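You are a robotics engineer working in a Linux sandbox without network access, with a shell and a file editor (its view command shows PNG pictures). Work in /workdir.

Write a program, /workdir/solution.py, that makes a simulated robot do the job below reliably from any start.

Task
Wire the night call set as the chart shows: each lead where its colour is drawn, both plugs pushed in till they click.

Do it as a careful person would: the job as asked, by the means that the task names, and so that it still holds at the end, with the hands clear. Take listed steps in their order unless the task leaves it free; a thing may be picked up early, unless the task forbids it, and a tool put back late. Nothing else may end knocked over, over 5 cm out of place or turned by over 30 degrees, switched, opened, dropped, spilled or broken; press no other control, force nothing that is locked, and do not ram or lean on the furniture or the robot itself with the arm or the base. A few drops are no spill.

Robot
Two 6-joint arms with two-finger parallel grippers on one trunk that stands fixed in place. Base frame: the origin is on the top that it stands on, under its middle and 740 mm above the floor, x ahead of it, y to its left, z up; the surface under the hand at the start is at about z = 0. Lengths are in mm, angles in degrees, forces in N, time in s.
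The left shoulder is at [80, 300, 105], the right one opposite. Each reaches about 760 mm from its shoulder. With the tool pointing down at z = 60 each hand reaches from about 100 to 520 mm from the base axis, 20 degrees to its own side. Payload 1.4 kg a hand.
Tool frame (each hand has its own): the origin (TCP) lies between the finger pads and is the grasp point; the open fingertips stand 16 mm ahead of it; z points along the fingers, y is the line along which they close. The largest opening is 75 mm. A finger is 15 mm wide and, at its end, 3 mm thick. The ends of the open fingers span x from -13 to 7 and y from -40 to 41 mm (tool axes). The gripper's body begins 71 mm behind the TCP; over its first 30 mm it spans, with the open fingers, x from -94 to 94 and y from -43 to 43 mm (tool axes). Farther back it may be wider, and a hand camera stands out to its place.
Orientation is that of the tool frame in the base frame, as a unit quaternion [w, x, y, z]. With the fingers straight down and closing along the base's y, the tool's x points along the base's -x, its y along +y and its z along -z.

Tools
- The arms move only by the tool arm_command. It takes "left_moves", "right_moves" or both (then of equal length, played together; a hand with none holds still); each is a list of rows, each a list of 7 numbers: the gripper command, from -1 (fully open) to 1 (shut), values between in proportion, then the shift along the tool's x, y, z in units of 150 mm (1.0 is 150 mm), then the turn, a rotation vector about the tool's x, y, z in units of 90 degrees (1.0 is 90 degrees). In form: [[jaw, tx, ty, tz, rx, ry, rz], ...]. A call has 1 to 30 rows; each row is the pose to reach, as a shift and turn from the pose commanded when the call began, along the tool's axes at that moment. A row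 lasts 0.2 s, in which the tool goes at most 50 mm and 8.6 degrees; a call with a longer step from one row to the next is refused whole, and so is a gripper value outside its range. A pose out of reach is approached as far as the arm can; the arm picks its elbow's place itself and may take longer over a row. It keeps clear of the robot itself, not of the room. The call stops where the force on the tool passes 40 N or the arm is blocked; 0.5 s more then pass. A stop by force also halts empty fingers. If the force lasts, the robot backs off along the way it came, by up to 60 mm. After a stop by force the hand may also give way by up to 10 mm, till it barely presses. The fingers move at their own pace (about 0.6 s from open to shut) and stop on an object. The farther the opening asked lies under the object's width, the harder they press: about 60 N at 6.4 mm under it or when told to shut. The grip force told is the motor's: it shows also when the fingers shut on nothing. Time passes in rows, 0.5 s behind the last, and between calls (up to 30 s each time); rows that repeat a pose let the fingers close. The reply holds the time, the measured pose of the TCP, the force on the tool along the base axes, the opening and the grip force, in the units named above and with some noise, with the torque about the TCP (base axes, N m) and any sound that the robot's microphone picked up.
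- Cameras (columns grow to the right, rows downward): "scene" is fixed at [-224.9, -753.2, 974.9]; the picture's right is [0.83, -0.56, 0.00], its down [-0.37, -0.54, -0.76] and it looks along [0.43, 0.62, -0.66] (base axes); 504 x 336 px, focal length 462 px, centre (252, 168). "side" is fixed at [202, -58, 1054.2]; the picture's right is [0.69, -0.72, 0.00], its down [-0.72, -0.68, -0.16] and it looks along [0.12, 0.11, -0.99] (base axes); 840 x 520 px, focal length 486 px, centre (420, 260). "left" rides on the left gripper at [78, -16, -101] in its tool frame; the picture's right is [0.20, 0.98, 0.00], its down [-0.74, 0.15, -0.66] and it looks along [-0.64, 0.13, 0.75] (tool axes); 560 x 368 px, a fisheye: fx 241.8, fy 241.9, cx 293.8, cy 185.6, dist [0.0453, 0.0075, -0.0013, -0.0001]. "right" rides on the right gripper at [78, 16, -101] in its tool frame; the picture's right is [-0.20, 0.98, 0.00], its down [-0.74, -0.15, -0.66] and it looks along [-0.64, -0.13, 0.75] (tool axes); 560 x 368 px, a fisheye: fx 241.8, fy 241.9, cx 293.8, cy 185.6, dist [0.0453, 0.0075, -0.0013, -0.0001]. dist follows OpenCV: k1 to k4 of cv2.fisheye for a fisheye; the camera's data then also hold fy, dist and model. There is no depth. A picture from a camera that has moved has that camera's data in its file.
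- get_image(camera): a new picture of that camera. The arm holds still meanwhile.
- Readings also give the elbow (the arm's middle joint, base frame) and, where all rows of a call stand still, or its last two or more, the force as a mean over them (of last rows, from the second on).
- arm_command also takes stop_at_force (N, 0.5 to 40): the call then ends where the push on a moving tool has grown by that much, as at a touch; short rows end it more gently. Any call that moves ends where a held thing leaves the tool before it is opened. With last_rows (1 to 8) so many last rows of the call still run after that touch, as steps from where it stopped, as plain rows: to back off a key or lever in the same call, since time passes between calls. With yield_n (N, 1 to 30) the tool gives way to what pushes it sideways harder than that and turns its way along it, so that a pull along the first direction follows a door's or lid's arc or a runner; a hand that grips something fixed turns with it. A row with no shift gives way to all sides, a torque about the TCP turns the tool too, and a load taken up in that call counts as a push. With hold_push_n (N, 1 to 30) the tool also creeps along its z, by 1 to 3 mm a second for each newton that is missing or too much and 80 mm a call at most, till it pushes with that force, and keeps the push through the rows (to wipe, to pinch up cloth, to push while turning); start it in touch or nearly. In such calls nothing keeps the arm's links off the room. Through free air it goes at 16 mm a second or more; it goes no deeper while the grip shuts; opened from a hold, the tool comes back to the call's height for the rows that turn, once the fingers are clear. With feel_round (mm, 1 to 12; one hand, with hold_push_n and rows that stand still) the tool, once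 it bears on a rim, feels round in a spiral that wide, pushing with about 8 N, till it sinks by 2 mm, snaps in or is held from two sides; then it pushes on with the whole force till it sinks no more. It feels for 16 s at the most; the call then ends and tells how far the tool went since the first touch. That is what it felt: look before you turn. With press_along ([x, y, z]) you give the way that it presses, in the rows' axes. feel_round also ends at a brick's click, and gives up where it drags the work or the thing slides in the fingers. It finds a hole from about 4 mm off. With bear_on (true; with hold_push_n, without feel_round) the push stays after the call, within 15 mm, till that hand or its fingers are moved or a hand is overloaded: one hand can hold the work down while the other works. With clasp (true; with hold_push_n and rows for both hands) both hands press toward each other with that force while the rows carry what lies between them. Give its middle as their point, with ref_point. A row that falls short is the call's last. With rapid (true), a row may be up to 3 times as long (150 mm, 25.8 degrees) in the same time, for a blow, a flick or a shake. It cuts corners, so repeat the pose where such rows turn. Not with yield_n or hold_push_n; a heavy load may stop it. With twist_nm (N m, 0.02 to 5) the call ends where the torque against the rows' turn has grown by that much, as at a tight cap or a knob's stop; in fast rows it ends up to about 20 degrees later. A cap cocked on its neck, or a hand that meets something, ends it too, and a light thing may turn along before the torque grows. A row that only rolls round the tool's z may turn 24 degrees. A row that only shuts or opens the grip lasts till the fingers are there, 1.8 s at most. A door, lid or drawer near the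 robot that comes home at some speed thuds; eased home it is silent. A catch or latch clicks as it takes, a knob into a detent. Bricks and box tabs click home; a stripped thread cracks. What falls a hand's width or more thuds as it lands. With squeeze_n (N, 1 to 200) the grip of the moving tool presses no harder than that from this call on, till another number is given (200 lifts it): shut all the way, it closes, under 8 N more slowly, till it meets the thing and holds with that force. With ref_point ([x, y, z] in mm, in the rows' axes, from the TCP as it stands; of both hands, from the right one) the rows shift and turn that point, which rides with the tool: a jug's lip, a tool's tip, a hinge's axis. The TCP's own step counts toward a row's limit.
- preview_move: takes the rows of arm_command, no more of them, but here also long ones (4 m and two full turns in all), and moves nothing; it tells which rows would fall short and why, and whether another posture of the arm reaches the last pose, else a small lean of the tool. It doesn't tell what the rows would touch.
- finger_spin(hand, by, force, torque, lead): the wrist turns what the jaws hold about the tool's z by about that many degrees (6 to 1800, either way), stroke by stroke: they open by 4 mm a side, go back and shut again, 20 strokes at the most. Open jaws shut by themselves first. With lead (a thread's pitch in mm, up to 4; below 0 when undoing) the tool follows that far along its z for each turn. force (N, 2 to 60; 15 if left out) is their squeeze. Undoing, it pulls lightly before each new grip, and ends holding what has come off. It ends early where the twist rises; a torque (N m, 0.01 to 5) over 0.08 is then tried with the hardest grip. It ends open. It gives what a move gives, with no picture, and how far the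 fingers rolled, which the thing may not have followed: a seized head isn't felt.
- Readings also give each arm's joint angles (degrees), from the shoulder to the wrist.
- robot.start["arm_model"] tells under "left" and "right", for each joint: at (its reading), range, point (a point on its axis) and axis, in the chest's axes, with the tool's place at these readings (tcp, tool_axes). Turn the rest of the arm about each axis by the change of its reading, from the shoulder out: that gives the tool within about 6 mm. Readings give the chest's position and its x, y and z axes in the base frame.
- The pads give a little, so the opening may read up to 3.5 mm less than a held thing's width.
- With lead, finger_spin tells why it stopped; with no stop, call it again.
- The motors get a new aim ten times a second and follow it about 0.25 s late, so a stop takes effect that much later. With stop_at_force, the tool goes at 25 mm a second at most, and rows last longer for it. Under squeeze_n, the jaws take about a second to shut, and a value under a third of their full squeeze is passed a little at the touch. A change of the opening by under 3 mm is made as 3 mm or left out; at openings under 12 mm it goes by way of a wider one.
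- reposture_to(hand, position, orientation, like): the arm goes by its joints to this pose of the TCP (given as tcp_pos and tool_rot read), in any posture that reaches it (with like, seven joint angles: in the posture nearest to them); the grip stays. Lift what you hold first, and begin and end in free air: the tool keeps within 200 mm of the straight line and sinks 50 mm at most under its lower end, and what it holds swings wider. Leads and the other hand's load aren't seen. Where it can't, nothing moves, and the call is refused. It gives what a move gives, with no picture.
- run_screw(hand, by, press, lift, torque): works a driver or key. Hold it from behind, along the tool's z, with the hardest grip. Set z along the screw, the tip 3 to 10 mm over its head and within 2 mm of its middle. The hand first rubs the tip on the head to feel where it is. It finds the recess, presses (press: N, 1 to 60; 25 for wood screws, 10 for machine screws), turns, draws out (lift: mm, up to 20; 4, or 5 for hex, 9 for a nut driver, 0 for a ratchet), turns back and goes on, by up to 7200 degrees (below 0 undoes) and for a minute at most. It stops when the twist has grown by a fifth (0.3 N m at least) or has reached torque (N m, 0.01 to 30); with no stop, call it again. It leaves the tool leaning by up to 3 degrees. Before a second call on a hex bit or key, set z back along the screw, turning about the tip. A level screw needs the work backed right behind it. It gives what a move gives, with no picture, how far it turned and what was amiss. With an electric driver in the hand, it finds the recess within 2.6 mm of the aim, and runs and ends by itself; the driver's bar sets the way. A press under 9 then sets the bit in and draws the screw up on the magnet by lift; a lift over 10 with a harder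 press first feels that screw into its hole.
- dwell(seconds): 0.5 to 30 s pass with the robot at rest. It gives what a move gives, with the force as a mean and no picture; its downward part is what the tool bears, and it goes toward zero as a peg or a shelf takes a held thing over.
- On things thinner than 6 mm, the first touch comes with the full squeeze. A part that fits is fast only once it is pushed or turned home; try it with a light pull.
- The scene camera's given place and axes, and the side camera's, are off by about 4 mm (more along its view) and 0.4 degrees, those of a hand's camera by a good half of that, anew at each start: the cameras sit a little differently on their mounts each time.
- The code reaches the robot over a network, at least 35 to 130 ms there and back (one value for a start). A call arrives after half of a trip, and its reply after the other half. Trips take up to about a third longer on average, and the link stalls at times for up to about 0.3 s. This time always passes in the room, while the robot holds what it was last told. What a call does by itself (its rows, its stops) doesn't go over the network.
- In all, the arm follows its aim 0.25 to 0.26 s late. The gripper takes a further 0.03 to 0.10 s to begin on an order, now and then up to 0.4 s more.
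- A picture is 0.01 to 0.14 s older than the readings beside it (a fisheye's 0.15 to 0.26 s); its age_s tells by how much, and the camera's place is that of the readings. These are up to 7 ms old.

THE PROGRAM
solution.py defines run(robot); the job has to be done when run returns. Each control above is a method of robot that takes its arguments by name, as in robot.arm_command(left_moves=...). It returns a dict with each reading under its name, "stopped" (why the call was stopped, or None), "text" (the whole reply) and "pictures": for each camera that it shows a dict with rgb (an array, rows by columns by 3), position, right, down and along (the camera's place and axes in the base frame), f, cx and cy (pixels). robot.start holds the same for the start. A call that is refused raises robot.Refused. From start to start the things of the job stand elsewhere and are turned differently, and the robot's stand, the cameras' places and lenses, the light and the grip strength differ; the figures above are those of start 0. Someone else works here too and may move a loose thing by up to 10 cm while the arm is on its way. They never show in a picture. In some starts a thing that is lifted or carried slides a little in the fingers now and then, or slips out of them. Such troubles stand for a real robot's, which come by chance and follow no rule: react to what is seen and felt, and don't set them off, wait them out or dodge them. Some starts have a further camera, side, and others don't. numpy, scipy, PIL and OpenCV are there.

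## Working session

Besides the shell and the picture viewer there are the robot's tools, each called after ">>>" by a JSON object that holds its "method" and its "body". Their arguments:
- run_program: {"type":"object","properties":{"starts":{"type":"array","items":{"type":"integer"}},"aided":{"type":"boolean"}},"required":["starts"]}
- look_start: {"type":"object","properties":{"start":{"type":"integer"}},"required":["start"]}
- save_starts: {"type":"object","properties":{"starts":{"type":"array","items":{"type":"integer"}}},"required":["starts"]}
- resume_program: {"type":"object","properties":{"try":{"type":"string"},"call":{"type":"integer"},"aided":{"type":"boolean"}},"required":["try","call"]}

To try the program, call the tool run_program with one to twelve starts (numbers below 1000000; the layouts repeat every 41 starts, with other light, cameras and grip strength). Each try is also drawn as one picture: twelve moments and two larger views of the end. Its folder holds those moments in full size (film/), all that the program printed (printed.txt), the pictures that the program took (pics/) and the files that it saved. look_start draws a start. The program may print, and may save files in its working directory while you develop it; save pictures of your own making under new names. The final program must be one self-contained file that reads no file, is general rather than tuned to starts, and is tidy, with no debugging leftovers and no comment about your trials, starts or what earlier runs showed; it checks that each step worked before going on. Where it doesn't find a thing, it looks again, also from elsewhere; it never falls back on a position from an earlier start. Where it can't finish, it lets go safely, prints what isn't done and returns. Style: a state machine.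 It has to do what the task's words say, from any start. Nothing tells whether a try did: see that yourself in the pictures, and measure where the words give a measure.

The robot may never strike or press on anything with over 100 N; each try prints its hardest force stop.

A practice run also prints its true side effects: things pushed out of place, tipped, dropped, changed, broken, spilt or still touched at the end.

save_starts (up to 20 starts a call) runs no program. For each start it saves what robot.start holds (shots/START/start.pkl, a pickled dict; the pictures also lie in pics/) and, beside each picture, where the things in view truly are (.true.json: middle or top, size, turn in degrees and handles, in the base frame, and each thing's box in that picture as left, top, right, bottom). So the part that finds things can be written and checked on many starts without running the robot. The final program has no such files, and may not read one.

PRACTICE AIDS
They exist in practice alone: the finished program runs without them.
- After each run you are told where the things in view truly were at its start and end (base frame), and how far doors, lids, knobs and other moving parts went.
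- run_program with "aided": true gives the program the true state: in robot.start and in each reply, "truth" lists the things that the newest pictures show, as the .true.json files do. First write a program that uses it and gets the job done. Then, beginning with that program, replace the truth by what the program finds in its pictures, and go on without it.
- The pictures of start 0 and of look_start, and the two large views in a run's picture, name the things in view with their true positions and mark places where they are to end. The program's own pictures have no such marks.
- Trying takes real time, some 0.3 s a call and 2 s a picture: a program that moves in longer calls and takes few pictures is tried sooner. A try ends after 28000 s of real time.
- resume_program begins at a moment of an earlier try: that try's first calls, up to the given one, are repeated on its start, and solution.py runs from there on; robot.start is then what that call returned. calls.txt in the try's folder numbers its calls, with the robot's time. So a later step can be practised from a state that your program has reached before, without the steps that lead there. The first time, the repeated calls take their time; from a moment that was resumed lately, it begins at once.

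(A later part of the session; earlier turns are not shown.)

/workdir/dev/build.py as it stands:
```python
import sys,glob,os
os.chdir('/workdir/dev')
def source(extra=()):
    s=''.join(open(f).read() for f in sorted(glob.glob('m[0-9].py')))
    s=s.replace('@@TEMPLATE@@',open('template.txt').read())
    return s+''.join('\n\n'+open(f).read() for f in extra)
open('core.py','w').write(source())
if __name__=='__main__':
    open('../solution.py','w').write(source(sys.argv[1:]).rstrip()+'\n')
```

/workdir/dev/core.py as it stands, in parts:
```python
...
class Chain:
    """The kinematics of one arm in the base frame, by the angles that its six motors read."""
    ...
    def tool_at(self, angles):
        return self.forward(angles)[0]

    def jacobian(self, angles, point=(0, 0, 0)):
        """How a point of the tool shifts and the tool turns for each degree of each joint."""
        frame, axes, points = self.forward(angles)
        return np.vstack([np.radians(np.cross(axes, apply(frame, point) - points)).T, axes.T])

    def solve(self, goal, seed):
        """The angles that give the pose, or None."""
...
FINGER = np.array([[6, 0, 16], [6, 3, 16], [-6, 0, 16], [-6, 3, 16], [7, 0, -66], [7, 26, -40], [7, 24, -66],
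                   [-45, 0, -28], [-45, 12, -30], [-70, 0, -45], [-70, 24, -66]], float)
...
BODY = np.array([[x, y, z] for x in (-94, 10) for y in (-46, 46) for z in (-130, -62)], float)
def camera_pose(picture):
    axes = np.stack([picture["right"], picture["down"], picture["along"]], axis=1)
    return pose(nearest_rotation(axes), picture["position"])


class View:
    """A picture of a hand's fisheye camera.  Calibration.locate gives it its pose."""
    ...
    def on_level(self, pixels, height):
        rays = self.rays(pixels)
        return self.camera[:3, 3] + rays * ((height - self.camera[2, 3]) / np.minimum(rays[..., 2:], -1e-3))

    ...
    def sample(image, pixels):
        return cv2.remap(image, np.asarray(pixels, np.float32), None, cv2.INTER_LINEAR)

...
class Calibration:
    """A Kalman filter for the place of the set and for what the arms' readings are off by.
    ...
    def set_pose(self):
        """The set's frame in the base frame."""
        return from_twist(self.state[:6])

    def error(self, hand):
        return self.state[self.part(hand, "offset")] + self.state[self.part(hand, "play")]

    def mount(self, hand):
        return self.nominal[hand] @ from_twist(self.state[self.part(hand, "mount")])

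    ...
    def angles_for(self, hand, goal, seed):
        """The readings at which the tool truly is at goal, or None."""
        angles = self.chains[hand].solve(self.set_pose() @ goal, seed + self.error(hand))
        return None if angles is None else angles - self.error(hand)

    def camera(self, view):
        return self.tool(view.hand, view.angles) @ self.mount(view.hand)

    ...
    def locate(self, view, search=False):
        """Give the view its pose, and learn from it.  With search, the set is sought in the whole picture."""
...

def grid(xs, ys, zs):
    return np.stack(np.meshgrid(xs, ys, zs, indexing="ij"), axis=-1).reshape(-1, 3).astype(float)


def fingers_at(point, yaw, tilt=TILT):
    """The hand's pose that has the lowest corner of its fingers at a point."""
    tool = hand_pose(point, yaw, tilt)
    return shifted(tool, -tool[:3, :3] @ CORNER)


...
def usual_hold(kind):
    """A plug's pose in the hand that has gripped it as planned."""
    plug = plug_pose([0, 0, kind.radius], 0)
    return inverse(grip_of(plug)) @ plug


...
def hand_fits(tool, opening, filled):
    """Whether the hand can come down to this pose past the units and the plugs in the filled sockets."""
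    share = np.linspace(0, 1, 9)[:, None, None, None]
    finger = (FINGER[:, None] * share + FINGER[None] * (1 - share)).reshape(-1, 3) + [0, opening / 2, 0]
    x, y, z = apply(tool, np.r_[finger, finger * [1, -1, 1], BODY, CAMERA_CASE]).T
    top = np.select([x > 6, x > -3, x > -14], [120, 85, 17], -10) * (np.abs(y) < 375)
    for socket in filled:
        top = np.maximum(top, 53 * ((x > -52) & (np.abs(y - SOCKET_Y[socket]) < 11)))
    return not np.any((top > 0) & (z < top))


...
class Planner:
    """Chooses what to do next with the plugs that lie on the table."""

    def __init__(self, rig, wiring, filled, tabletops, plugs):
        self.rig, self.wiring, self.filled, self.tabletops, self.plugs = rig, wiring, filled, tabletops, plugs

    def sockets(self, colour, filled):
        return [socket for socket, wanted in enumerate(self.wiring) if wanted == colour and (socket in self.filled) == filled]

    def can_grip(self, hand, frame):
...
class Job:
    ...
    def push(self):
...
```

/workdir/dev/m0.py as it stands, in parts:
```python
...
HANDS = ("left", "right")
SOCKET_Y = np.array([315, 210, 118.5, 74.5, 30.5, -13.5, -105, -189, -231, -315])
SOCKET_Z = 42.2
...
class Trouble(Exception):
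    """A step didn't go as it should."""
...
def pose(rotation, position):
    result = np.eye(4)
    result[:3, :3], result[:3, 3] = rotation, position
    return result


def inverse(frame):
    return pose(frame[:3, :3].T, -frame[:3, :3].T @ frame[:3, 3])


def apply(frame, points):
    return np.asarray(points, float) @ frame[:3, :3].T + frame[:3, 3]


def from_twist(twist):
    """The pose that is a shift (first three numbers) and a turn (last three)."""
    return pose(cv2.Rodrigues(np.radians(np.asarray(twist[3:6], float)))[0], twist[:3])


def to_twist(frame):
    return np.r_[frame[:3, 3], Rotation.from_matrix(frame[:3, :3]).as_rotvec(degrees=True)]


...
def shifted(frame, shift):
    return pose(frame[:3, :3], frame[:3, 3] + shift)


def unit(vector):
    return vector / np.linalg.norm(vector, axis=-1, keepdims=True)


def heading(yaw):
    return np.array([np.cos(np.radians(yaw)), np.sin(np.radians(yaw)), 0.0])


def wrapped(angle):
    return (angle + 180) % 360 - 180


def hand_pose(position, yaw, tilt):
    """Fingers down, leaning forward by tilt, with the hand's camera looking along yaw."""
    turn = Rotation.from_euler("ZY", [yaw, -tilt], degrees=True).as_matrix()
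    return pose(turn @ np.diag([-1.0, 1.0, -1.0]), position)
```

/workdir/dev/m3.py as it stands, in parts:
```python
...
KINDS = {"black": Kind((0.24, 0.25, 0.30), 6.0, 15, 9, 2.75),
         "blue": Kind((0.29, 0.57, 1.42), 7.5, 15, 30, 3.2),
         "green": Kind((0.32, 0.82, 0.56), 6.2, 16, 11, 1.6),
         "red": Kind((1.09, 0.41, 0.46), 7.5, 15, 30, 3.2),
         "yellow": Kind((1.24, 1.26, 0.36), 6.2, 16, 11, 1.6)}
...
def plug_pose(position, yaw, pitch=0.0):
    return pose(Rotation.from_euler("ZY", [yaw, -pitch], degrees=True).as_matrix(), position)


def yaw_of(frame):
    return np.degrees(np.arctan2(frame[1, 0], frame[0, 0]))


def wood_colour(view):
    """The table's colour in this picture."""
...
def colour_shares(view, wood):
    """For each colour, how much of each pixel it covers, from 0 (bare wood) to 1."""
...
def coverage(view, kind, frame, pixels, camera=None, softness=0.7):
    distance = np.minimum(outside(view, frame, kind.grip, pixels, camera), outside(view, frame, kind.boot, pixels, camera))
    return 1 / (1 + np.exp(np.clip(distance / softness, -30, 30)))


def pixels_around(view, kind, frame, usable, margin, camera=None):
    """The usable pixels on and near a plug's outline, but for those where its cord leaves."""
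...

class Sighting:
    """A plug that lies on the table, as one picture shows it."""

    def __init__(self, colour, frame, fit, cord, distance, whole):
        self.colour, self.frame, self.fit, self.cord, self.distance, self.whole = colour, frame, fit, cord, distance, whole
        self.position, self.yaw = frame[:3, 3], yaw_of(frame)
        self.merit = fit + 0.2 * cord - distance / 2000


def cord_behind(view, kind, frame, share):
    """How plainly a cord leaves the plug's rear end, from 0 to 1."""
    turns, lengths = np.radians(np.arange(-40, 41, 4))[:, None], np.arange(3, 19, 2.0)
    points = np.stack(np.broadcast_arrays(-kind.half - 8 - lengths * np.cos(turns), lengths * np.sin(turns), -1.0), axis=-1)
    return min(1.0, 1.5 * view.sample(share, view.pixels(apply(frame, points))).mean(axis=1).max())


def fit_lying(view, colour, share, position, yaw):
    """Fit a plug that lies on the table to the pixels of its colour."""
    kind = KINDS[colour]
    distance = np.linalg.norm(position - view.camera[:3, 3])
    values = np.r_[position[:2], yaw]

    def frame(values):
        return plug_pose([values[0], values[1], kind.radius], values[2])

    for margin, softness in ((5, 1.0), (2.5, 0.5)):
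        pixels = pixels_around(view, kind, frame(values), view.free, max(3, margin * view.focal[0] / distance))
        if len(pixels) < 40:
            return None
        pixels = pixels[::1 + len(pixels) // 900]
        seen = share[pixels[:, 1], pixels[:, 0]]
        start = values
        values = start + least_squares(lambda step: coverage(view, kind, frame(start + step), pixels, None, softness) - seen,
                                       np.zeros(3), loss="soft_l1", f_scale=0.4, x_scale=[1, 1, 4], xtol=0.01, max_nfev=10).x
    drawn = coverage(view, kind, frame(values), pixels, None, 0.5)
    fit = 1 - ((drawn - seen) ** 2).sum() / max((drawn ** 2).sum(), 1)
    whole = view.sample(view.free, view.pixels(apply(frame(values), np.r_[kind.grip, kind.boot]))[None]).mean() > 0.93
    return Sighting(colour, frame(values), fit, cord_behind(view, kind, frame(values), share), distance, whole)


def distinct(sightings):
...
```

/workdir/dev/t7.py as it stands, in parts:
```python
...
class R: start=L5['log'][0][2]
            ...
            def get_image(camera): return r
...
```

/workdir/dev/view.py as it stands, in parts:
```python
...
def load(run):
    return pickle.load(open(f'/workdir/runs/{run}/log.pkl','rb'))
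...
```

```bash
cd /workdir/dev; mkdir -p old; cp m[0-9].py dbg.py old/; python3 - <<'E'
s=open('m3.py').read()
a=s.index('class Sighting:')
s=s[:a]+'''class Sighting:
    """A plug that lies on the table, as one picture shows it."""

    def __init__(self, tabletop, colour, frame, fit, cord):
        self.tabletop, self.colour, self.frame, self.fit, self.cord = tabletop, colour, frame, fit, cord
        self.kind, self.position, self.yaw = KINDS[colour], frame[:3, 3], yaw_of(frame)
        self.merit = fit + 0.2 * cord - np.linalg.norm(self.position - tabletop.view.camera[:3, 3]) / 2000


def distinct(sightings):
    """The best sighting of each plug, the best of all first."""
    kept = []
    for sighting in sorted(sightings, key=lambda sighting: -sighting.merit):
        if not any(other.colour == sighting.colour and np.linalg.norm(other.position - sighting.position) < 14 for other in kept):
            kept.append(sighting)
    return kept


def others(colour):
    return [other for other in KINDS if other != colour]


class Tabletop:
    """What one picture shows of the table."""

    def __init__(self, view):
        self.view = view
        self.shares = colour_shares(view, wood_colour(view))

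    def share(self, colours):
        return np.max([self.shares[colour] for colour in colours], axis=0)

    def at(self, points, colours):
        """How much of a lead of these colours is seen at each point."""
        pixels = self.view.pixels(points.reshape(-1, points.shape[-2], 3))
        return self.view.sample(self.share(colours) * self.view.free, pixels).reshape(points.shape[:-1])

    def distances(self, points):
        """How far off each point is seen: infinitely if it is hidden."""
        pixels = self.view.pixels(points.reshape(-1, points.shape[-2], 3))
        visible = self.view.sample(self.view.free, pixels).reshape(points.shape[:-1]) > 0.9
        return np.where(visible, np.linalg.norm(points - self.view.camera[:3, 3], axis=-1), np.inf)

    def cord_behind(self, colour, frame):
        """How plainly a cord leaves a plug's rear end, from 0 to 1."""
        turns, lengths = np.radians(np.arange(-40, 41, 4))[:, None], np.arange(3, 19, 2.0)
        points = np.broadcast_arrays(-KINDS[colour].half - 8 - lengths * np.cos(turns), lengths * np.sin(turns), -1.0)
        return min(1.0, 1.5 * self.at(apply(frame, np.stack(points, axis=-1)), [colour]).mean(axis=1).max())

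    def fit_plug(self, colour, position, yaw):
        """Fit a plug that lies on the table to the pixels of its colour.  Other leads may lie across it."""
        view, kind = self.view, KINDS[colour]
        usable = view.free * (cv2.dilate(self.share(others(colour)) * (self.shares[colour] < 0.5), np.ones((3, 3))) < 0.6)
        distance = np.linalg.norm(position - view.camera[:3, 3])
        values = np.r_[position[:2], yaw]

        def frame(values):
            return plug_pose([values[0], values[1], kind.radius], values[2])

        for margin, softness in ((5, 1.0), (2.5, 0.5)):
            pixels = pixels_around(view, kind, frame(values), usable, max(3, margin * view.focal[0] / distance))
            if len(pixels) < 40:
                return None
            pixels = pixels[::1 + len(pixels) // 900]
            seen = self.shares[colour][pixels[:, 1], pixels[:, 0]]
            start = values
            values = start + least_squares(lambda step: coverage(view, kind, frame(start + step), pixels, None, softness) - seen,
                                           np.zeros(3), loss="soft_l1", f_scale=0.4, x_scale=[1, 1, 4], xtol=0.01, max_nfev=10).x
        drawn = coverage(view, kind, frame(values), pixels, None, 0.5)
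        fit = 1 - ((drawn - seen) ** 2).sum() / max((drawn ** 2).sum(), 1)
        outline = view.pixels(apply(frame(values), np.r_[kind.grip, kind.boot]))[None]
        if fit < 0.65 or view.sample(view.free, outline).mean() < 0.93 or view.sample(usable, outline).mean() < 0.35:
            return None
        return Sighting(self, colour, frame(values), fit, self.cord_behind(colour, frame(values)))

    def plugs(self, colours, near=None, within=None):
        """The plugs of these colours that lie on the table, or on it within some distance of a point."""
        view, found = self.view, []
        spots = view.on_level(np.stack(np.indices(view.gray.shape)[::-1], axis=-1), 6.5)
        distances = np.linalg.norm(spots - view.camera[:3, 3], axis=-1)
        table = (view.free > 0) & (spots[..., 0] < -8) & (distances < 420)
        if near is not None:
            table &= np.linalg.norm(spots - near, axis=-1) < within
        for colour in colours:
            covered = ((self.shares[colour] > 0.5) & table).astype(np.uint8)
            thickness = (cv2.distanceTransform(covered, cv2.DIST_L2, 5) - 0.3) * distances / view.focal[0]
            count, labels = cv2.connectedComponents((thickness > 0.62 * KINDS[colour].radius).astype(np.uint8))
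            for label in range(1, count):
                core = spots[labels == label]
                if len(core) < 4 or thickness[labels == label].max() > 14:
                    continue
                middle = core.mean(axis=0)
                axis = np.linalg.svd((core - middle)[:, :2], full_matrices=False)[2][0]
                yaw = np.degrees(np.arctan2(axis[1], axis[0]))
                found += [self.fit_plug(colour, middle + 1.5 * heading(turn), turn) for turn in (yaw, yaw + 180)]
        return distinct([sighting for sighting in found if sighting])

    def fit_cord(self, colour, frame):
        """The pose of the piece of cord that lies nearest to a pose, or None."""
        frames = [frame @ plug_pose([0, y, 0], yaw) for y in np.arange(-14, 14.1, 0.7) for yaw in range(-24, 25, 4)]
        lines = grid(np.arange(-10, 7, 2), [-6, -1.5, 0, 1.5, 6], [0])
        seen = self.at(np.array([apply(frame, lines) for frame in frames]), [colour]).reshape(len(frames), -1, 5).mean(axis=1)
        scores = seen @ [-0.4, 0.3, 0.4, 0.3, -0.4] - [np.linalg.norm((other - frame)[:3, 3]) / 100 for other in frames]
        return frames[scores.argmax()] if scores.max() > 0.4 else None


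def cords_at(tabletops, points, colours):
    """Whether a lead of these colours lies at each point (0 to 1), by the picture that shows it from nearest."""
    amounts = np.array([tabletop.at(points, colours) for tabletop in tabletops])
    distances = np.array([tabletop.distances(points) for tabletop in tabletops])
    nearest = np.take_along_axis(amounts, distances.argmin(axis=0)[None], axis=0)[0]
    return np.where(np.isfinite(distances.min(axis=0)), np.clip(2.5 * nearest - 0.75, 0, 1), 0.1)


def follow_cord(tabletops, plug):
    """Places along a plug's cord: how far each lies behind the plug, and its pose with x toward the plug."""
    point, yaw = apply(plug.frame, [-26, 0, 0]) * [1, 1, 0] + [0, 0, 3], plug.yaw
    turns = np.arange(-30, 31, 5)
    for behind in range(34, 150, 8):
        lines = point - np.array([heading(yaw + turn) for turn in turns])[:, None] * np.arange(2, 17, 2)[:, None]
        scores = cords_at(tabletops, lines, [plug.colour]).mean(axis=1) - (turns / 90) ** 2
        if scores.max() < 0.3:
            return
        yaw += turns[scores.argmax()]
        point = point - 8 * heading(yaw)
        yield behind, plug_pose(point, yaw)


'''
open('m3.py','w').write(s)
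s=open('m0.py').read()
s=s.replace('''def heading(yaw):''','''def grid(xs, ys, zs):
    return np.stack(np.meshgrid(xs, ys, zs, indexing="ij"), axis=-1).reshape(-1, 3).astype(float)


def heading(yaw):''')
open('m0.py','w').write(s)
E
cat > m4.py <<'E'
# ---------------------------------------------------------------------------------------------------- moving

class Rig:
    """Moves the arms in the set's frame and takes their pictures.

    The joints are soft and stick: a joint that turns trails its aim by its friction, around a sag that depends on
    the posture and is learnt from the readings.  A push bends each joint by its torque, and the links by a little
    more that the motors don't read.  All this is added to the aim.
    """
    FRICTION = np.array([0.3, 0.6, 0.75, 0.5, 0.45, 0.35])
    STIFFNESS = np.array([80.0, 80, 80, 10, 10, 10])
    FLEX = np.array([0.0018, 0.0018, 0.0018, 0, 0, 0])

    def __init__(self, robot):
        self.robot, self.reading = robot, robot.start
        self.chains = {hand: Chain(robot.start, hand) for hand in HANDS}
        self.calibration = Calibration(robot.start, self.chains)
        self.angles = {hand: self.chains[hand].home.copy() for hand in HANDS}
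        self.aim = {hand: self.chains[hand].home.copy() for hand in HANDS}
        self.sag = {hand: np.zeros(6) for hand in HANDS}
        self.jaw = {hand: 75.0 for hand in HANDS}
        self.clicked = False

    def take(self, reading):
        self.reading = reading
        self.clicked |= any(line.startswith("heard") and ("snap" in line or "click" in line)
                            for line in reading["text"].splitlines())
        for hand, chain in self.chains.items():
            w, x, y, z = reading[hand + "_tool_rot"]
            tool = pose(Rotation.from_quat([x, y, z, w]).as_matrix(), reading[hand + "_tcp_pos"])
            joints = np.array(reading[hand + "_joint angles"])[Chain.JOINTS]
            solved = chain.solve(tool, joints)
            self.angles[hand] = joints if solved is None else solved

    def tool(self, hand):
        return self.calibration.tool(hand, self.angles[hand])

    def opening(self, hand):
        return self.reading[hand + "_grip_width"]

    def reach(self, hand, goal, spare=5):
        """The readings at a pose, or None if a joint would come within spare degrees of its limit."""
        chain = self.chains[hand]
        in_base = self.calibration.set_pose() @ goal
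        swing = np.degrees(np.arctan2(*(in_base[:2, 3] - chain.points[0, :2])[::-1]))
        roll = np.clip(wrapped(yaw_of(in_base) + 180 - swing), -110, 110)
        seed = np.array([swing * chain.axes[0, 2], 15, 110, 35, 90, roll * chain.axes[5, 2]])
        angles = self.calibration.angles_for(hand, goal, seed)
        return angles if angles is not None and chain.margin(angles) > spare else None

    def rest_aim(self, hand):
        """Make the arm's aim the pose that it reads, so that it presses on nothing and its aim is known."""
        self.aim[hand] = self.angles[hand]
        try:
            self.take(self.robot.reposture_to(hand=hand, position=self.reading[hand + "_tcp_pos"],
                                              orientation=self.reading[hand + "_tool_rot"],
                                              like=self.reading[hand + "_joint angles"]))
        except self.robot.Refused:
            pass

    def rows(self, hand, aims):
        """Rows through the aims, with more of them where a step would be too long."""
        chain, kept, previous = self.chains[hand], [], self.aim[hand]
        for aim in aims:
            aim = np.clip(aim, chain.limits[:, 0] + 0.2, chain.limits[:, 1] - 0.2)
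            step = to_twist(inverse(chain.tool_at(previous)) @ chain.tool_at(aim))
            count = int(max(np.linalg.norm(step[:3]) / 46, np.linalg.norm(step[3:]) / 7.8)) + 1
            kept += list(np.linspace(previous, aim, count + 1)[1:])
            previous = aim
        return kept

    def send(self, aims, rest=0):
        """Play the joint aims (a list for each hand), with rest rows at the end."""
        aims = {hand: self.rows(hand, path) for hand, path in aims.items()}
        count = max(len(path) for path in aims.values()) + rest
        for first in range(0, count, 30):
            moves, last = {}, {}
            for hand, path in aims.items():
                part = (path + [path[-1]] * count)[first:min(first + 30, count)]
                origin = inverse(self.chains[hand].tool_at(self.aim[hand]))
                steps = [to_twist(origin @ self.chains[hand].tool_at(angles)) / [150, 150, 150, 90, 90, 90] for angles in part]
                moves[hand + "_moves"] = [[1 - 2 * self.jaw[hand] / 75, *map(float, step)] for step in steps]
                last[hand] = part[-1]
            try:
                self.take(self.robot.arm_command(**moves))
            except self.robot.Refused as refusal:
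                raise Trouble(refusal)
            stop = self.reading["stopped"]
            if stop:
                for hand in aims:
                    self.rest_aim(hand)
                raise Trouble(stop)
            self.aim.update(last)

    def plan(self, hand, goals, pace):
        """The readings along straight lines through the goals, at about pace mm a row."""
        angles, here, path = self.angles[hand], self.tool(hand), []
        for goal in goals:
            shift, turn = goal[:3, 3] - here[:3, 3], to_twist(inverse(here) @ goal)[3:]
            rows = int(max(np.linalg.norm(shift) / pace, np.linalg.norm(turn) / 6.5)) + 1
            shares = np.arange(1, rows + 1) / rows
            for share in np.r_[shares[:-1], 1 - 0.3 / rows, 1] if goal is goals[-1] else shares:
                between = shifted(here @ from_twist(np.r_[0, 0, 0, turn * share]), shift * share)
                angles = self.calibration.angles_for(hand, between, angles)
                if angles is None or self.chains[hand].margin(angles) < -8:
                    raise Trouble("the way is out of reach")
                path.append(angles)
            here = goal
        return path

    def angles_at(self, hand, goal):
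        return self.plan(hand, [goal], 1000)[-1]

    def aims_along(self, hand, path):
        """The aims that make the joints follow a path, and the way that each joint turns last."""
        way, previous, aims = np.zeros(6), self.angles[hand], []
        lead = np.clip(self.aim[hand] - self.angles[hand] - self.sag[hand], -self.FRICTION, self.FRICTION)
        for angles in path:
            turning = np.abs(angles - previous) > 0.1
            way = np.where(turning, np.sign(angles - previous), way)
            previous = np.where(turning, angles, previous)
            lead = np.where(turning, 0.8 * way * self.FRICTION, lead)
            aims.append(angles + self.sag[hand] + lead)
        return aims, way

    def move(self, goals, pace=45, rest=0, touching=False):
        """Move each hand along straight lines through its goals, and check that it gets there."""
        plans = {hand: self.aims_along(hand, self.plan(hand, poses, pace)) for hand, poses in goals.items()}
        self.send({hand: aims for hand, (aims, _) in plans.items()}, rest)
        for hand, (_, way) in plans.items():
            if np.linalg.norm(self.tool(hand)[:3, 3] - goals[hand][-1][:3, 3]) > 25:
                self.rest_aim(hand)
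                raise Trouble("the %s hand is held back" % hand)
            if not touching:
                lead = self.aim[hand] - self.angles[hand] - self.sag[hand]
                friction = np.where(way != 0, 0.8 * way * self.FRICTION, np.clip(lead, -self.FRICTION, self.FRICTION))
                self.sag[hand] = np.clip(self.sag[hand] + 0.5 * np.clip(lead - friction, -0.6, 0.6), -1.5, 1.5)

    def settle(self, hand, start, goal, trim):
        """Go from start to the nearby goal so that every joint arrives from one side, which ends repeatably."""
        first, last = (self.angles_at(hand, place) + self.sag[hand] + trim for place in (start, goal))
        way = np.where(last - first < -0.15, -1, 1)
        lead = way * self.FRICTION
        self.send({hand: [first - lead, first - lead - 0.5 * way, first, first + lead]
                   + [first + (last - first) * share + lead for share in (0.4, 0.7, 0.9, 1)]})

    def torques(self, hand, angles, point, force):
        """The joints' torques while a point of the tool pushes along x."""
        levers = np.degrees(self.chains[hand].jacobian(angles + self.calibration.error(hand), point)[:3]) / 1000
        return levers.T @ self.calibration.set_pose()[:3, 0] * force

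    def pushing(self, hand, goal, point, force):
        """The aim that keeps the tool at goal while a point of it pushes along x."""
        angles = self.angles_at(hand, goal)
        return angles + self.sag[hand] + np.degrees(self.torques(hand, angles, point, force) * (1 / self.STIFFNESS + self.FLEX))

    def bent_tool(self, hand, point, force):
        """Where the tool is while a point of it pushes along x."""
        angles = self.angles[hand]
        return self.calibration.tool(hand, angles - np.degrees(self.torques(hand, angles, point, force) * self.FLEX))

    def set_jaw(self, hand, opening):
        """Open or shut the fingers.  A stop halts them, so they are then told once more."""
        self.jaw[hand] = opening
        try:
            self.send({hand: [self.aim[hand]]}, rest=1)
        except Trouble:
            self.send({hand: [self.aim[hand]]}, rest=1)

    def look(self, hand, search=False, learn=True):
        """A picture with its pose.  Without learn it leaves the calibration alone, as for an arm that is bent by a push."""
        picture = self.robot.get_image(camera=hand)["pictures"][hand]
        angles = self.chains[hand].solve(camera_pose(picture) @ inverse(self.calibration.nominal[hand]), self.angles[hand])
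        view = View(picture, hand, self.angles[hand] if angles is None else angles, self.opening(hand))
        (self.calibration if learn else copy.deepcopy(self.calibration)).locate(view, search)
        return view


E
cat > m5.py <<'E'
# ---------------------------------------------------------------------------------------------------- planning

TILT = 34
CORNER = np.array([6.0, 0, 16])
CAMERA_CASE = grid((62, 96), (-34, 0, 34), (-118, -84))


def fingers_at(point, yaw, tilt=TILT):
    """The hand's pose that has the lowest corner of its fingers at a point."""
    tool = hand_pose(point, yaw, tilt)
    return shifted(tool, -tool[:3, :3] @ CORNER)


def grip_of(frame, height=0.0, turned=False):
    """The hand's pose for gripping a plug or cord on the table from behind or, turned, from its front."""
    return fingers_at([*apply(frame, [6 if turned else -6, 0, 0])[:2], height], yaw_of(frame) + 180 * turned)


def usual_hold(kind):
    """A plug's pose in the hand that has gripped it as planned."""
    plug = plug_pose([0, 0, kind.radius], 0)
    return inverse(grip_of(plug)) @ plug


def facing(socket, kind, held, offset, turn=(0, 0, 0)):
    """The hand's pose that has the held plug's tip at an offset from a socket's mouth, turned about that mouth."""
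    return from_twist([0, SOCKET_Y[socket], SOCKET_Z, *turn]) @ plug_pose(np.add([-kind.tip, 0, 0], offset), 0) @ inverse(held)


def raised(tool, height):
    return shifted(tool, [0, 0, max(0, height - tool[2, 3])])


def bearing(tool):
    """The yaw along which a hand's camera looks."""
    return np.degrees(np.arctan2(-tool[0, 1], tool[1, 1]))


def hand_fits(tool, opening, filled):
    """Whether the hand can come down to this pose past the units and the plugs in the filled sockets."""
    share = np.linspace(0, 1, 9)[:, None, None, None]
    finger = (FINGER[:, None] * share + FINGER[None] * (1 - share)).reshape(-1, 3) + [0, opening / 2, 0]
    x, y, z = apply(tool, np.r_[finger, finger * [1, -1, 1], BODY, CAMERA_CASE]).T
    top = np.select([x > 6, x > -3, x > -14], [120, 85, 17], -10) * (np.abs(y) < 375)
    for socket in filled:
        top = np.maximum(top, 53 * ((x > -52) & (np.abs(y - SOCKET_Y[socket]) < 11)))
    return not np.any((top > 0) & (z < top))


class Errand:
    """One plug's way.

    A hand grips the plug, or its cord some length behind it.  It takes it to a socket, or lays it down so that the
    gripped part comes to a spot.
    """

    def __init__(self, plug, hand, frame, behind=0, turned=False):
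        self.plug, self.kind, self.hand, self.frame, self.behind, self.turned = plug, plug.kind, hand, frame, behind, turned
        self.radius = 2.0 if behind else plug.kind.radius
        self.opening = 2 * self.radius + (16 if behind else 12)
        self.socket = self.spot = None

    def tool(self, height, frame=None):
        return grip_of(self.frame if frame is None else frame, height, self.turned)

    def in_the_way(self, tabletops):
        """The area (square mm) of other cords and plugs where the fingers have to go."""
        points = grid(np.arange(-15, 7) * (-1 if self.turned else 1), np.arange(-self.opening / 2 - 3, self.opening / 2 + 3.5), [0])
        sideways = np.abs(points[:, 1]) - self.radius
        flat = apply(self.frame, points) * [1, 1, 0] + [0, 0, 3]
        draped = flat + np.interp(sideways, [0, 14], [2 * self.radius - 2, 2])[:, None] * [0, 0, 1]
        foreign = np.maximum(cords_at(tabletops, flat, others(self.plug.colour)) * (sideways > 0),
                             cords_at(tabletops, draped, others(self.plug.colour)))
        own = cords_at(tabletops, flat + [0, 0, self.radius - 2], [self.plug.colour]) * (sideways > 4)
        return float(np.maximum(foreign, own) @ np.interp(sideways, [3, 9], [1, 0.3]))

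    def pull(self):
        """How far the plug has to be drawn back to come out from under another cord."""
        kind, along = self.kind, np.arange(-25 if self.behind else 0, self.kind.tip - 1)
        heights = np.where(along > kind.half, kind.pin_radius, kind.radius) + 1
        under = self.plug.tabletop.at(apply(self.plug.frame, np.c_[along, 0 * along, heights]), others(self.plug.colour)) > 0.75
        return 0 if self.turned or under.sum() < 2 else kind.tip + 15 - along[under].min()


class Planner:
    """Chooses what to do next with the plugs that lie on the table."""
    ORDER = ["yellow", "black", "blue", "red", "green"]

    def __init__(self, rig, wiring, filled, tabletops, plugs, failed):
        self.rig, self.wiring, self.filled, self.tabletops, self.plugs = rig, wiring, filled, tabletops, plugs
        self.failed = failed

    def sockets(self, colour, filled):
        return [socket for socket, wanted in enumerate(self.wiring) if wanted == colour and (socket in self.filled) == filled]

    def can_grip(self, hand, tool):
        return hand_fits(tool, 28, self.filled) and all(self.rig.reach(hand, raised(tool, z), 8) is not None for z in (0, 90))

    def can_plug(self, hand, colour, socket):
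        kind = KINDS[colour]
        return self.rig.reach(hand, facing(socket, kind, usual_hold(kind), [kind.pin, 0, 0]), 30) is not None

    def shuts_in(self, socket, plug):
        """How much a plug in this socket would keep the hand from the other plugs."""
        return sum(np.interp(abs(other.position[1] - SOCKET_Y[socket]), [30, 55], [1, 0])
                   * np.interp(other.position[0], [-140, -80], [0, 1]) * (3 if other.colour == plug.colour else 1)
                   for other in self.plugs if other is not plug)

    def free_spot(self, errand):
        """A clear place to lay the plug down in, best of all one from where a hand can take it to a socket."""
        plug, radius = errand.plug, errand.kind.radius
        places = grid(np.arange(-244, -99, 12), np.arange(-408, 409, 12), [radius])
        around = grid(np.arange(-36, 40, 3), np.arange(-27, 28, 3), [3 - radius])
        costs = cords_at(self.tabletops, places[:, None] + around, others(plug.colour)) @ np.exp(-(around[:, :2] ** 2).sum(axis=1) / 30 ** 2)
        costs += np.linalg.norm(places - plug.position, axis=1) / 100
        for other in self.plugs:
            costs += 50 * (np.linalg.norm(places - other.position, axis=1) < (20 if other is plug else 45))
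        for socket in self.sockets(plug.colour, True):
            costs += np.maximum(np.linalg.norm(places - [errand.behind - 40, SOCKET_Y[socket], 0], axis=1) - 290 + errand.behind, 0)
        order = np.argsort(costs)
        order = order[np.sort(np.unique(places[order] // 48, axis=0, return_index=True)[1])]
        takers = [hand for hand in HANDS if any(self.can_plug(hand, plug.colour, socket) for socket in self.sockets(plug.colour, False))]
        spots = []
        for yaw in np.sign(plug.yaw) * np.array([0, 35, 60, 80]) if errand.turned else [0]:
            for cost, place in zip(costs[order], places[order]):
                lying = plug_pose(place, yaw)
                spot = shifted(lying, [0, 0, errand.frame[2, 3] - radius] - errand.behind * heading(yaw))
                if cost < 50 and self.can_grip(errand.hand, errand.tool(0, spot)):
                    able = [hand for hand in HANDS if self.can_grip(hand, grip_of(lying))]
                    handy = any(hand in takers for hand in able)
                    spots += [(cost + abs(yaw) / 8 + 25 * (not handy), spot)] * bool(able)
                    if handy:
                        break
        return min(spots, key=lambda spot: spot[0])[1] if spots else None

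    def hindrance(self, errand):
        tries = sum(colour == errand.plug.colour and np.linalg.norm(place - errand.frame[:3, 3]) < 15 for colour, place in self.failed)
        return errand.in_the_way(self.tabletops if errand.behind else [errand.plug.tabletop]) + 25 * tries

    def ways(self, plug):
        """The errands that bring a plug on, each with its cost.  The spot of one without a socket is still to be found."""
        found = []
        for hand in HANDS:
            errand = Errand(plug, hand, plug.frame)
            if self.can_grip(hand, errand.tool(0)):
                hindrance = self.hindrance(errand)
                for socket in self.sockets(plug.colour, False):
                    errand = Errand(plug, hand, plug.frame)
                    errand.socket = socket if self.can_plug(hand, plug.colour, socket) else None
                    way = abs(plug.position[1] - SOCKET_Y[socket]) / 200
                    found.append((hindrance + way + (6 if errand.socket is None else 4 * self.shuts_in(socket, plug)), errand))
        if not any(cost < 20 for cost, _ in found):
            for behind, frame in [(0, plug.frame), *follow_cord(self.tabletops, plug)]:
                for errand in [Errand(plug, hand, frame, behind, turned) for hand in HANDS for turned in (False, True)]:
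                    if (behind or errand.turned) and self.can_grip(errand.hand, errand.tool(0)):
                        found.append((18 + behind / 8 + 4 * errand.turned + self.hindrance(errand), errand))
        return [(cost + self.ORDER.index(plug.colour) - 25 * len(self.sockets(plug.colour, True)), errand) for cost, errand in found]

    def choose(self):
        for _, errand in sorted((way for plug in self.plugs for way in self.ways(plug)), key=lambda way: way[0])[:12]:
            if errand.socket is None:
                errand.spot = self.free_spot(errand)
            if errand.socket is not None or errand.spot is not None:
                return errand
        return None


E
cat > m6.py <<'E'
# ---------------------------------------------------------------------------------------------------- the job

class Job:
    """The state machine.  Each state is a method that does one step, checks it and returns the next state."""
    LOOKOUTS = [(-235, 255, 7, 0), (-268, 235, -8, 0), (-160, 220, 4, 70)]
    PECKS = [(0, 0), (0, 0), (0, 2.5), (0, -2.5), (2.5, 0), (-2.5, 0), (0, 5), (0, -5)]

    def __init__(self, robot):
        self.rig = Rig(robot)
        self.wiring = ["black", "blue", "blue", "black", "green", "red", "red", "green", "yellow", "yellow"]
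        self.filled = set()
        self.tabletops, self.plugs, self.failed = [], [], []
        self.errand = self.held = self.lead = None
        self.pecks = self.presses = self.troubles = self.rounds = 0

    def run(self, state=None):
        state = state or self.find_set
        while state:
            try:
                state = state()
            except Trouble as trouble:
                print("trouble in %s: %s" % (state.__name__, trouble))
                self.troubles += 1
                state = self.recover if self.troubles < 6 else None

    # ------------------------------------------------------------ helpers

    def missing(self):
        """The colour of each plug that isn't in yet."""
        return [colour for socket, colour in enumerate(self.wiring) if socket not in self.filled]

    def planner(self):
        return Planner(self.rig, self.wiring, self.filled, self.tabletops, self.plugs, self.failed)

    def lookout(self, hand, x, y, z, tilt):
        """The pose that has the hand's camera at a point, tilted as little more than asked as the wrist allows."""
        for tilt in range(tilt, tilt + 40, 2):
            tool = hand_pose([0, 0, 0], 0, tilt)
            tool = shifted(tool, [x, y, z] - (tool @ self.rig.calibration.mount(hand))[:3, 3])
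            if self.rig.reach(hand, tool, 4) is not None:
                return tool
        raise Trouble("a lookout is out of reach")

    def middle(self):
        """The y that lies straight ahead of the robot."""
        return apply(inverse(self.rig.calibration.set_pose()), [280, 0, 0])[1]

    def parked(self, hand):
        x, z, tilt, _ = self.LOOKOUTS[0]
        return self.lookout(hand, x, self.middle() + (370 if hand == "left" else -370), z, tilt)

    def way_to(self, hand, goal, height=95):
        """Up, across and down to a goal."""
        first, last = raised(self.rig.tool(hand), height), raised(goal, height)
        halfway = hand_pose((first[:3, 3] + last[:3, 3]) / 2, (bearing(first) + bearing(last)) / 2, TILT)
        return [first] + [halfway] * int(abs(bearing(first) - bearing(last)) > 100) + [last, goal]

    def tip(self, tool):
        """Where the held plug's tip is from its socket's mouth."""
        return apply(tool @ self.held, [self.errand.kind.tip, 0, 0]) - [0, SOCKET_Y[self.errand.socket], SOCKET_Z]

    def facing(self, depth, turn=(0, 0, 0)):
        return facing(self.errand.socket, self.errand.kind, self.held, [depth, *self.PECKS[self.pecks]], turn)

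    def pushing(self, depth, force, turn=(0, 0, 0)):
        """The aim that pushes the plug along its socket with a force."""
        point = apply(self.held, [self.errand.kind.tip, 0, 0])
        return self.rig.pushing(self.errand.hand, self.facing(depth, turn), point, force) + self.lead

    def lean(self, depth, force, turn=(0, 0, 0), rows=2):
        """Push, and tell how deep the plug is then and how it is turned."""
        rig, hand = self.rig, self.errand.hand
        rig.send({hand: np.linspace(rig.aim[hand], self.pushing(depth, force, turn), rows + 1)[1:]})
        tool = rig.bent_tool(hand, apply(self.held, [self.errand.kind.tip, 0, 0]), force)
        return self.tip(tool)[0], to_twist(tool @ self.held)[3:]

    def check_hold(self):
        opening = self.rig.opening(self.errand.hand)
        if abs(opening - (2 * self.errand.radius - 1.7)) > (2.2 if self.errand.behind else 1.5):
            self.held = None
            raise Trouble("the fingers are shut on %.1f mm" % opening)

    # ------------------------------------------------------------ finding things

    def find_set(self):
        rig = self.rig
        views = [View(rig.robot.start["pictures"][hand], hand, rig.angles[hand], rig.opening(hand)) for hand in HANDS]
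        if not any([rig.calibration.locate(view, True) for view in views]):
            raise Trouble("the set isn't seen")
        for hand in HANDS:
            rig.rest_aim(hand)
        return self.survey

    def survey(self):
        """Look over the table, from further places while plugs are missing."""
        rig, missing, seen = self.rig, self.missing(), []
        self.tabletops, first = [], self.errand is None
        rig.jaw = {hand: 75.0 if first else 20.0 for hand in HANDS}
        for x, z, tilt, shift in self.LOOKOUTS:
            middle = self.middle()
            stops = [(290 + shift, np.clip(shift - 95, middle - 200, middle - 40)),
                     (np.clip(95 - shift, middle + 40, middle + 200), -290 - shift)]
            stops.sort(key=lambda stop: sum(abs(rig.tool(hand)[1, 3] - y) for hand, y in zip(HANDS, stop)))
            for stop in stops:
                rig.move({hand: self.way_to(hand, self.lookout(hand, x, y, z, tilt)) for hand, y in zip(HANDS, stop)}, rest=1)
                tabletops = [Tabletop(rig.look(hand, search=first and not self.tabletops)) for hand in HANDS]
                self.tabletops += tabletops
                seen = distinct(seen + [plug for tabletop in tabletops for plug in tabletop.plugs(sorted(set(missing)))])
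                self.plugs = [plug for colour in KINDS for plug in [plug for plug in seen if plug.colour == colour][:missing.count(colour)]]
                if len(self.tabletops) >= 4 and sum(plug.fit > 0.8 for plug in self.plugs) == len(missing):
                    return self.choose
        return self.choose

    def choose(self):
        self.rounds += 1
        if not self.missing() or self.rounds > 30:
            return None
        errand = self.planner().choose()
        if errand is None:
            raise Trouble("no plug can be reached")
        self.errand = errand
        return self.approach

    # ------------------------------------------------------------ taking a plug

    def approach(self):
        """Hover over the place to grip, and look at it closely."""
        rig, errand, hand = self.rig, self.errand, self.errand.hand
        other = HANDS[hand == "left"]
        expected = errand.in_the_way(self.tabletops if errand.behind else [errand.plug.tabletop])
        rig.jaw[hand] = errand.opening
        rig.move({hand: self.way_to(hand, errand.tool(58)), other: [self.parked(other)]}, rest=1)
        tabletop, planned = Tabletop(rig.look(hand)), errand.frame
        self.tabletops.append(tabletop)
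        seen = sorted(tabletop.plugs([errand.plug.colour], errand.plug.position, 45),
                      key=lambda plug: np.linalg.norm(plug.position - errand.plug.position))
        if seen:
            self.plugs[self.plugs.index(errand.plug)] = errand.plug = seen[0]
        frame = tabletop.fit_cord(errand.plug.colour, planned) if errand.behind else seen[0].frame if seen else None
        if frame is None:
            raise Trouble("the %s lead isn't where it was" % errand.plug.colour)
        errand.frame, moved = frame, to_twist(inverse(planned) @ frame)
        if np.linalg.norm(moved[:3]) > 15 or abs(moved[5]) > 25 or errand.in_the_way([tabletop]) > expected + 12:
            return self.choose
        return self.grip if self.planner().can_grip(hand, errand.tool(0)) else self.choose

    def grip(self):
        rig, errand, hand = self.rig, self.errand, self.errand.hand
        rig.move({hand: [errand.tool(14)]}, pace=20)
        rig.move({hand: [errand.tool(-1 if errand.behind else 0)]}, pace=6, touching=True)
        rig.look(hand)
        rig.set_jaw(hand, 0)
        self.check_hold()
        held = inverse(rig.look(hand).tool()) @ errand.frame
        along = held[:3, 0] * [1, 0, 1]
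        across = np.array([0, np.sign(held[1, 1]), 0])
        self.held = pose(np.stack([unit(along), across, np.cross(unit(along), across)], axis=1), held[:3, 3] * [1, 0, 1])
        self.pecks = self.presses = 0
        if errand.pull():
            rig.move({hand: [shifted(rig.tool(hand), [0, 0, 4] - errand.pull() * share * errand.frame[:3, 0]) for share in (0, 1)]},
                     pace=15, touching=True)
        return self.lay_down if errand.socket is None else self.carry

    def lay_down(self):
        """Put the gripped part on its spot.  A plug that hangs by its cord is trailed into line on the way."""
        rig, errand, hand = self.rig, self.errand, self.errand.hand
        goal = shifted(errand.spot @ inverse(self.held), [0, 0, 0.5])
        trail = 0.7 * errand.behind * errand.spot[:3, 0]
        rig.move({hand: self.way_to(hand, shifted(goal, trail + [0, 0, 14]), 78) + [shifted(goal, [0, 0, 10])]}, pace=28, touching=True)
        rig.move({hand: [goal]}, pace=6, touching=True)
        return self.release

    def release(self):
        rig, hand = self.rig, self.errand.hand
        rig.set_jaw(hand, self.errand.opening)
        self.held = None
        tool = rig.tool(hand)
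        rig.move({hand: [shifted(tool, [0, 0, 35] - 8 * heading(bearing(tool)))]}, pace=15, touching=True)
        rig.look(hand)
        return self.survey

    # ------------------------------------------------------------ plugging it in

    def carry(self):
        rig, hand = self.rig, self.errand.hand
        rig.move({hand: self.way_to(hand, raised(self.facing(-22), 82), 82)[:-1] + [self.facing(-14)]}, pace=28, rest=1)
        self.check_hold()
        rig.look(hand)
        return self.align

    def align(self):
        """Bring the pin in line with the socket, just short of it."""
        rig, hand, trim = self.rig, self.errand.hand, np.zeros(6)
        for _ in range(4):
            goal = self.facing(-5)
            rig.settle(hand, self.facing(-13), goal, trim)
            miss = np.linalg.norm((self.tip(rig.look(hand).tool()) - self.tip(goal))[1:])
            if miss < 0.9:
                break
            trim = np.clip(trim + 0.8 * (rig.angles_at(hand, goal) - rig.angles[hand]), -1.2, 1.2)
        self.check_hold()
        if miss > 3:
            raise Trouble("the plug can't be brought in line")
        self.lead = rig.aim[hand] - rig.angles[hand] - rig.sag[hand]
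        return self.enter

    def enter(self):
        """Push lightly; a pin that stays on the socket's rim is tried again a little beside."""
        rig = self.rig
        rig.clicked = False
        self.lean(-1, 1, rows=3)
        self.lean(0, 7, rows=5)
        if rig.clicked or self.tip(rig.look(self.errand.hand, learn=False).tool())[0] > 0.3:
            return self.press
        self.lean(-4, 0, rows=3)
        if self.pecks + 1 == len(self.PECKS):
            raise Trouble("the plug doesn't find its socket")
        self.pecks += 1
        return self.align

    def press(self):
        """Push straight, and harder whenever the plug stands still, till it clicks."""
        rig, hand, pin = self.rig, self.errand.hand, self.errand.kind.pin
        force, turn, stalls = 7, np.zeros(3), 0
        depth, before = self.tip(rig.bent_tool(hand, apply(self.held, [self.errand.kind.tip, 0, 0]), force))[0], 0
        try:
            while not rig.clicked and stalls < 4:
                if depth - before < 4:
                    stalls += force == 22
                    force = min(force + 3, 22)
                goal = min(depth + 5, pin + 1)
                if stalls in (1, 2):
                    circle = np.linspace(0, 2 * np.pi, 7)
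                    rocks = 1.5 * stalls * np.c_[2 * np.sin(circle), np.cos(circle), np.sin(circle)]
                    rig.send({hand: [self.pushing(goal, force - 1, turn + rock) for rock in rocks]})
                elif stalls:
                    rig.send({hand: [self.pushing(goal, pulse, turn) for pulse in (16 + 3.5 * stalls, 16 + 3.5 * stalls, force - 2)]})
                before = depth
                if not rig.clicked:
                    depth, askew = self.lean(goal, force, turn)
                    turn = np.clip(turn - 0.6 * askew * [0, 1, 1], -3, 3)
            self.lean(min(depth, pin), 0, rows=3)
        except Trouble:
            self.check_hold()
        if not rig.clicked:
            return self.withdraw
        self.filled.add(self.errand.socket)
        return self.release

    def withdraw(self):
        """Draw out a plug that hasn't clicked."""
        rig, hand = self.rig, self.errand.hand
        depth = self.tip(rig.look(hand, learn=False).tool())[0]
        for force in range(-3, -22, -3):
            before = np.inf
            while -6 < depth < before - 2:
                before, (depth, _) = depth, self.lean(depth - 5, force)
        self.lean(min(depth, -12), 0, rows=3)
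        self.presses += 1
        if depth > -3 or self.presses == 2:
            raise Trouble("the plug doesn't click")
        return self.align

    # ------------------------------------------------------------ when something went wrong

    def recover(self):
        """Lay down what the hand still holds, or else let go, and look anew."""
        rig, errand = self.rig, self.errand
        if errand is None:
            return self.survey
        self.failed.append((errand.plug.colour, errand.frame[:3, 3]))
        if self.held is not None and errand.spot is None and rig.opening(errand.hand) > 5:
            errand.spot = self.planner().free_spot(errand)
            if errand.spot is not None:
                rig.move({errand.hand: [shifted(rig.tool(errand.hand), [-12, 0, 0])]}, pace=10, touching=True)
                return self.lay_down
        return self.release


def run(robot):
    Job(robot).run()
E
cat > dbg.py <<'E'
import pickle, time, os, traceback
np.set_printoptions(precision=1, suppress=True, linewidth=220)
class Spy:
    def __init__(s, robot):
        s.robot, s.start, s.Refused, s.log = robot, robot.start, robot.Refused, [('start', {}, robot.start, {})]
        s.job = None; s.state = ''; s.first = 0
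    def __getattr__(s, name):
        if name.startswith('__'): raise AttributeError(name)
        def call(**kw):
            r = getattr(s.robot, name)(**kw); s.log.append((name, kw, r, dict(state=s.state, n=s.first+len(s.log))))
            for l in r['text'].split('\n'):
                if l.startswith('stopped') or (l.startswith('heard') and l != 'heard: snap'): say('     !!', l)
            return r
        return call
_print, _out = print, []
def say(*a): _out.append(' '.join(map(str, a)))
def print(*a): say(*a); _print(*a)
def truth(r, colour):
    return [(t['centre'], t['yaw']+90, t['tilt']-90) for t in r.get('truth', []) if t['name'] == colour + ' plug']
def snapshot(job):
    rig = {k: v for k, v in job.rig.__dict__.items() if k not in ('robot', 'chains', 'calibration', 'look')}
    cal = {k: v for k, v in job.rig.calibration.__dict__.items() if k in ('state', 'spread', 'last_angles')}
    return copy.deepcopy(dict(rig=rig, cal=cal, filled=job.filled, wiring=job.wiring, hand=job.errand and job.errand.hand))
def trace(job, spy):
    rig = job.rig; spy.snaps = {}
    def wrap(name):
        f = getattr(job, name)
        def g():
            spy.state = name; n = spy.first + len(spy.log) - 1; t = time.process_time()
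            if name == 'survey': spy.snaps[n] = snapshot(job)
            try: return f()
            finally:
                e = job.errand; txt = ''
                if name == 'survey': txt = ' '.join('%s(%d,%d,%d f%.2f)' % (p.colour[:3], *p.position[:2], p.yaw, p.fit) for p in job.plugs) + ' marks ' + str([t_.view.marks for t_ in job.tabletops])
                if name == 'choose' and e and job.missing(): txt = '%s %s(%d,%d,%d) behind %d turned %d way %.0f -> %s' % (e.hand, e.plug.colour, *e.plug.position[:2], e.plug.yaw, e.behind, e.turned, job.planner().hindrance(e), e.socket if e.spot is None else (e.spot[:2,3], round(yaw_of(e.spot))))
                if name == 'approach': txt = '%s yaw %.1f fit %.2f cord %.2f way %.0f pull %d' % (e.frame[:2,3], yaw_of(e.frame), e.plug.fit, e.plug.cord, e.in_the_way(job.tabletops[-1:]), e.pull())
                if name == 'grip' and job.held is not None: txt = 'held %s w %.1f sag %s' % (to_twist(inverse(usual_hold(e.kind)) @ job.held), rig.opening(e.hand), rig.sag[e.hand])
                say('#%d t%.0f cpu%.1f %s: %s' % (n, rig.reading['clock'], time.process_time()-t, name, txt))
        g.__name__ = name
        setattr(job, name, g)
    for name, f in list(Job.__dict__.items()):
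        if callable(f) and name in STATES: wrap(name)
    look0, lean0 = rig.look, job.lean
    def look(hand, **kw):
        v = look0(hand, **kw); e = job.errand
        spy.log[-1][3].update(hand=hand, camera=v.camera, mount=v.mount, opening=v.opening, angles=v.angles, marks=v.marks, held=job.held, colour=e and e.plug.colour, socket=e and e.socket, plug=e and e.frame, set=rig.calibration.set_pose(), filled=set(job.filled))
        if spy.state in ('carry', 'inspect', 'align', 'enter', 'withdraw') and job.held is not None and e.socket is not None:
            mine = apply(rig.calibration.set_pose() @ v.tool() @ job.held, [(e.kind.tip - e.kind.half - 9.5)/2, 0, 0])
            say('     look %s marks %d tip %s turn %s' % (spy.state, v.marks, job.tip(v.tool()), to_twist(v.tool() @ job.held)[3:]), [(np.array(t[0]) - mine, t[2]) for t in truth(spy.log[-1][2], e.plug.colour) if np.linalg.norm(np.array(t[0]) - mine) < 30])
        return v
    def lean(depth, force, *a, **kw):
        r = lean0(depth, force, *a, **kw)
        say('     lean %.1f %.0f -> %.1f askew %s e %.1f Fx %.0f %s' % (depth, force, r[0], r[1], np.abs(rig.aim[job.errand.hand]-rig.angles[job.errand.hand]).max(), rig.reading[job.errand.hand+'_ft_force'][0], 'CLICK' if rig.clicked else ''))
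        return r
    rig.look, job.lean = look, lean
STATES = 'find_set read_chart survey search choose approach grip inspect carry align enter press withdraw regrip release lay_down recover check finish give_up'.split()
def run(robot):
    spy = Spy(robot); snap = None
    if 'RESUME' in globals():
        L = pickle.load(open('/workdir/runs/%s/log.pkl' % RESUME[0], 'rb')); spy.start = L['log'][0][2]; snap = L['snaps'][RESUME[1]]; spy.first = RESUME[1]; spy.log = [L['log'][0]]
    job = Job(spy); trace(job, spy)
    if snap:
        job.rig.__dict__.update(snap['rig']); job.rig.calibration.__dict__.update(snap['cal']); job.filled, job.wiring = snap['filled'], snap['wiring']
        if snap['hand']:
            class P: kind = KINDS['red']; colour = 'red'
            job.errand = Errand(P, snap['hand'], np.eye(4))
    try: job.run(job.survey if snap else None)
    except Exception: print(traceback.format_exc())
    finally:
        print('FILLED', sorted(job.filled), 'troubles', job.troubles, 'rounds', job.rounds)
        open('trace.txt', 'w').write('\n'.join(_out) + '\n')
        pickle.dump(dict(log=spy.log, snaps=spy.snaps), open('log.pkl', 'wb'))
E
python3 build.py dbg.py; cat > t16.py <<'E'
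from off import *
import time
L=load('011_start0')
class R: start=L['log'][0][2]
job=Job(R); rig=job.rig
for n,snap in L['snaps'].items():
    if n==0: continue
    rig.__dict__.update(snap['rig']); rig.calibration.__dict__.update(snap['cal']); job.filled=snap['filled']
    V=[v for v,m,r in views(L,['survey']) if n<m['n']<n+7]
    t=time.time(); job.tabletops=[Tabletop(v) for v in V]
    job.plugs=distinct([p for T in job.tabletops for p in T.plugs(set(job.missing()))])
    print([(p.colour,p.position[:2].round(),round(p.yaw),round(p.fit,2)) for p in job.plugs], time.time()-t); t=time.time()
    P=job.planner(); e=P.choose(); print(e.plug.colour,e.hand,e.socket,e.spot,e.pull(),time.time()-t); t=time.time()
    print([round(P.hindrance(Errand(p,'left',p.frame)),1) for p in job.plugs])
    p=job.plugs[0]; tr=list(follow_cord(job.tabletops,p)); print([(b,f[:2,3].round(),round(yaw_of(f))) for b,f in tr][::3], time.time()-t); t=time.time()
    for turned in (False,True):
        e=Errand(p,'left',tr[1][1],tr[1][0],turned); print(P.hindrance(e), P.free_spot(e), time.time()-t); t=time.time()
    print(p.tabletop.fit_cord(p.colour,tr[1][1]), tr[1][1], time.time()-t)
    print(bearing(hand_pose([0,0,0],70,34)), job.parked('left'))
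E
python3 t16.py
```

```text
[('green', array([-173.,  326.]), 10, np.float64(0.99)), ('green', array([-162.,  260.]), 9, np.float64(0.99)), ('blue', array([-184., -139.]), -17, np.float64(0.98)), ('red', array([-117.,  124.]), 18, np.float64(0.99)), ('red', array([-138.,  188.]), 19, np.float64(0.99)), ('blue', array([-161.,  -78.]), -18, np.float64(0.99)), ('black', array([-98.,  15.]), 23, np.float64(0.99)), ('black', array([-71., -51.]), 22, np.float64(0.98)), ('black', array([-162.,  -62.]), -16, np.float64(0.81))] 1.3941552639007568
black left 3 None 0 0.5909042358398438
[0.0, 0.0, 4.3, 8.2, 2.5, 126.9, 0.0, 0.0, 163.9]
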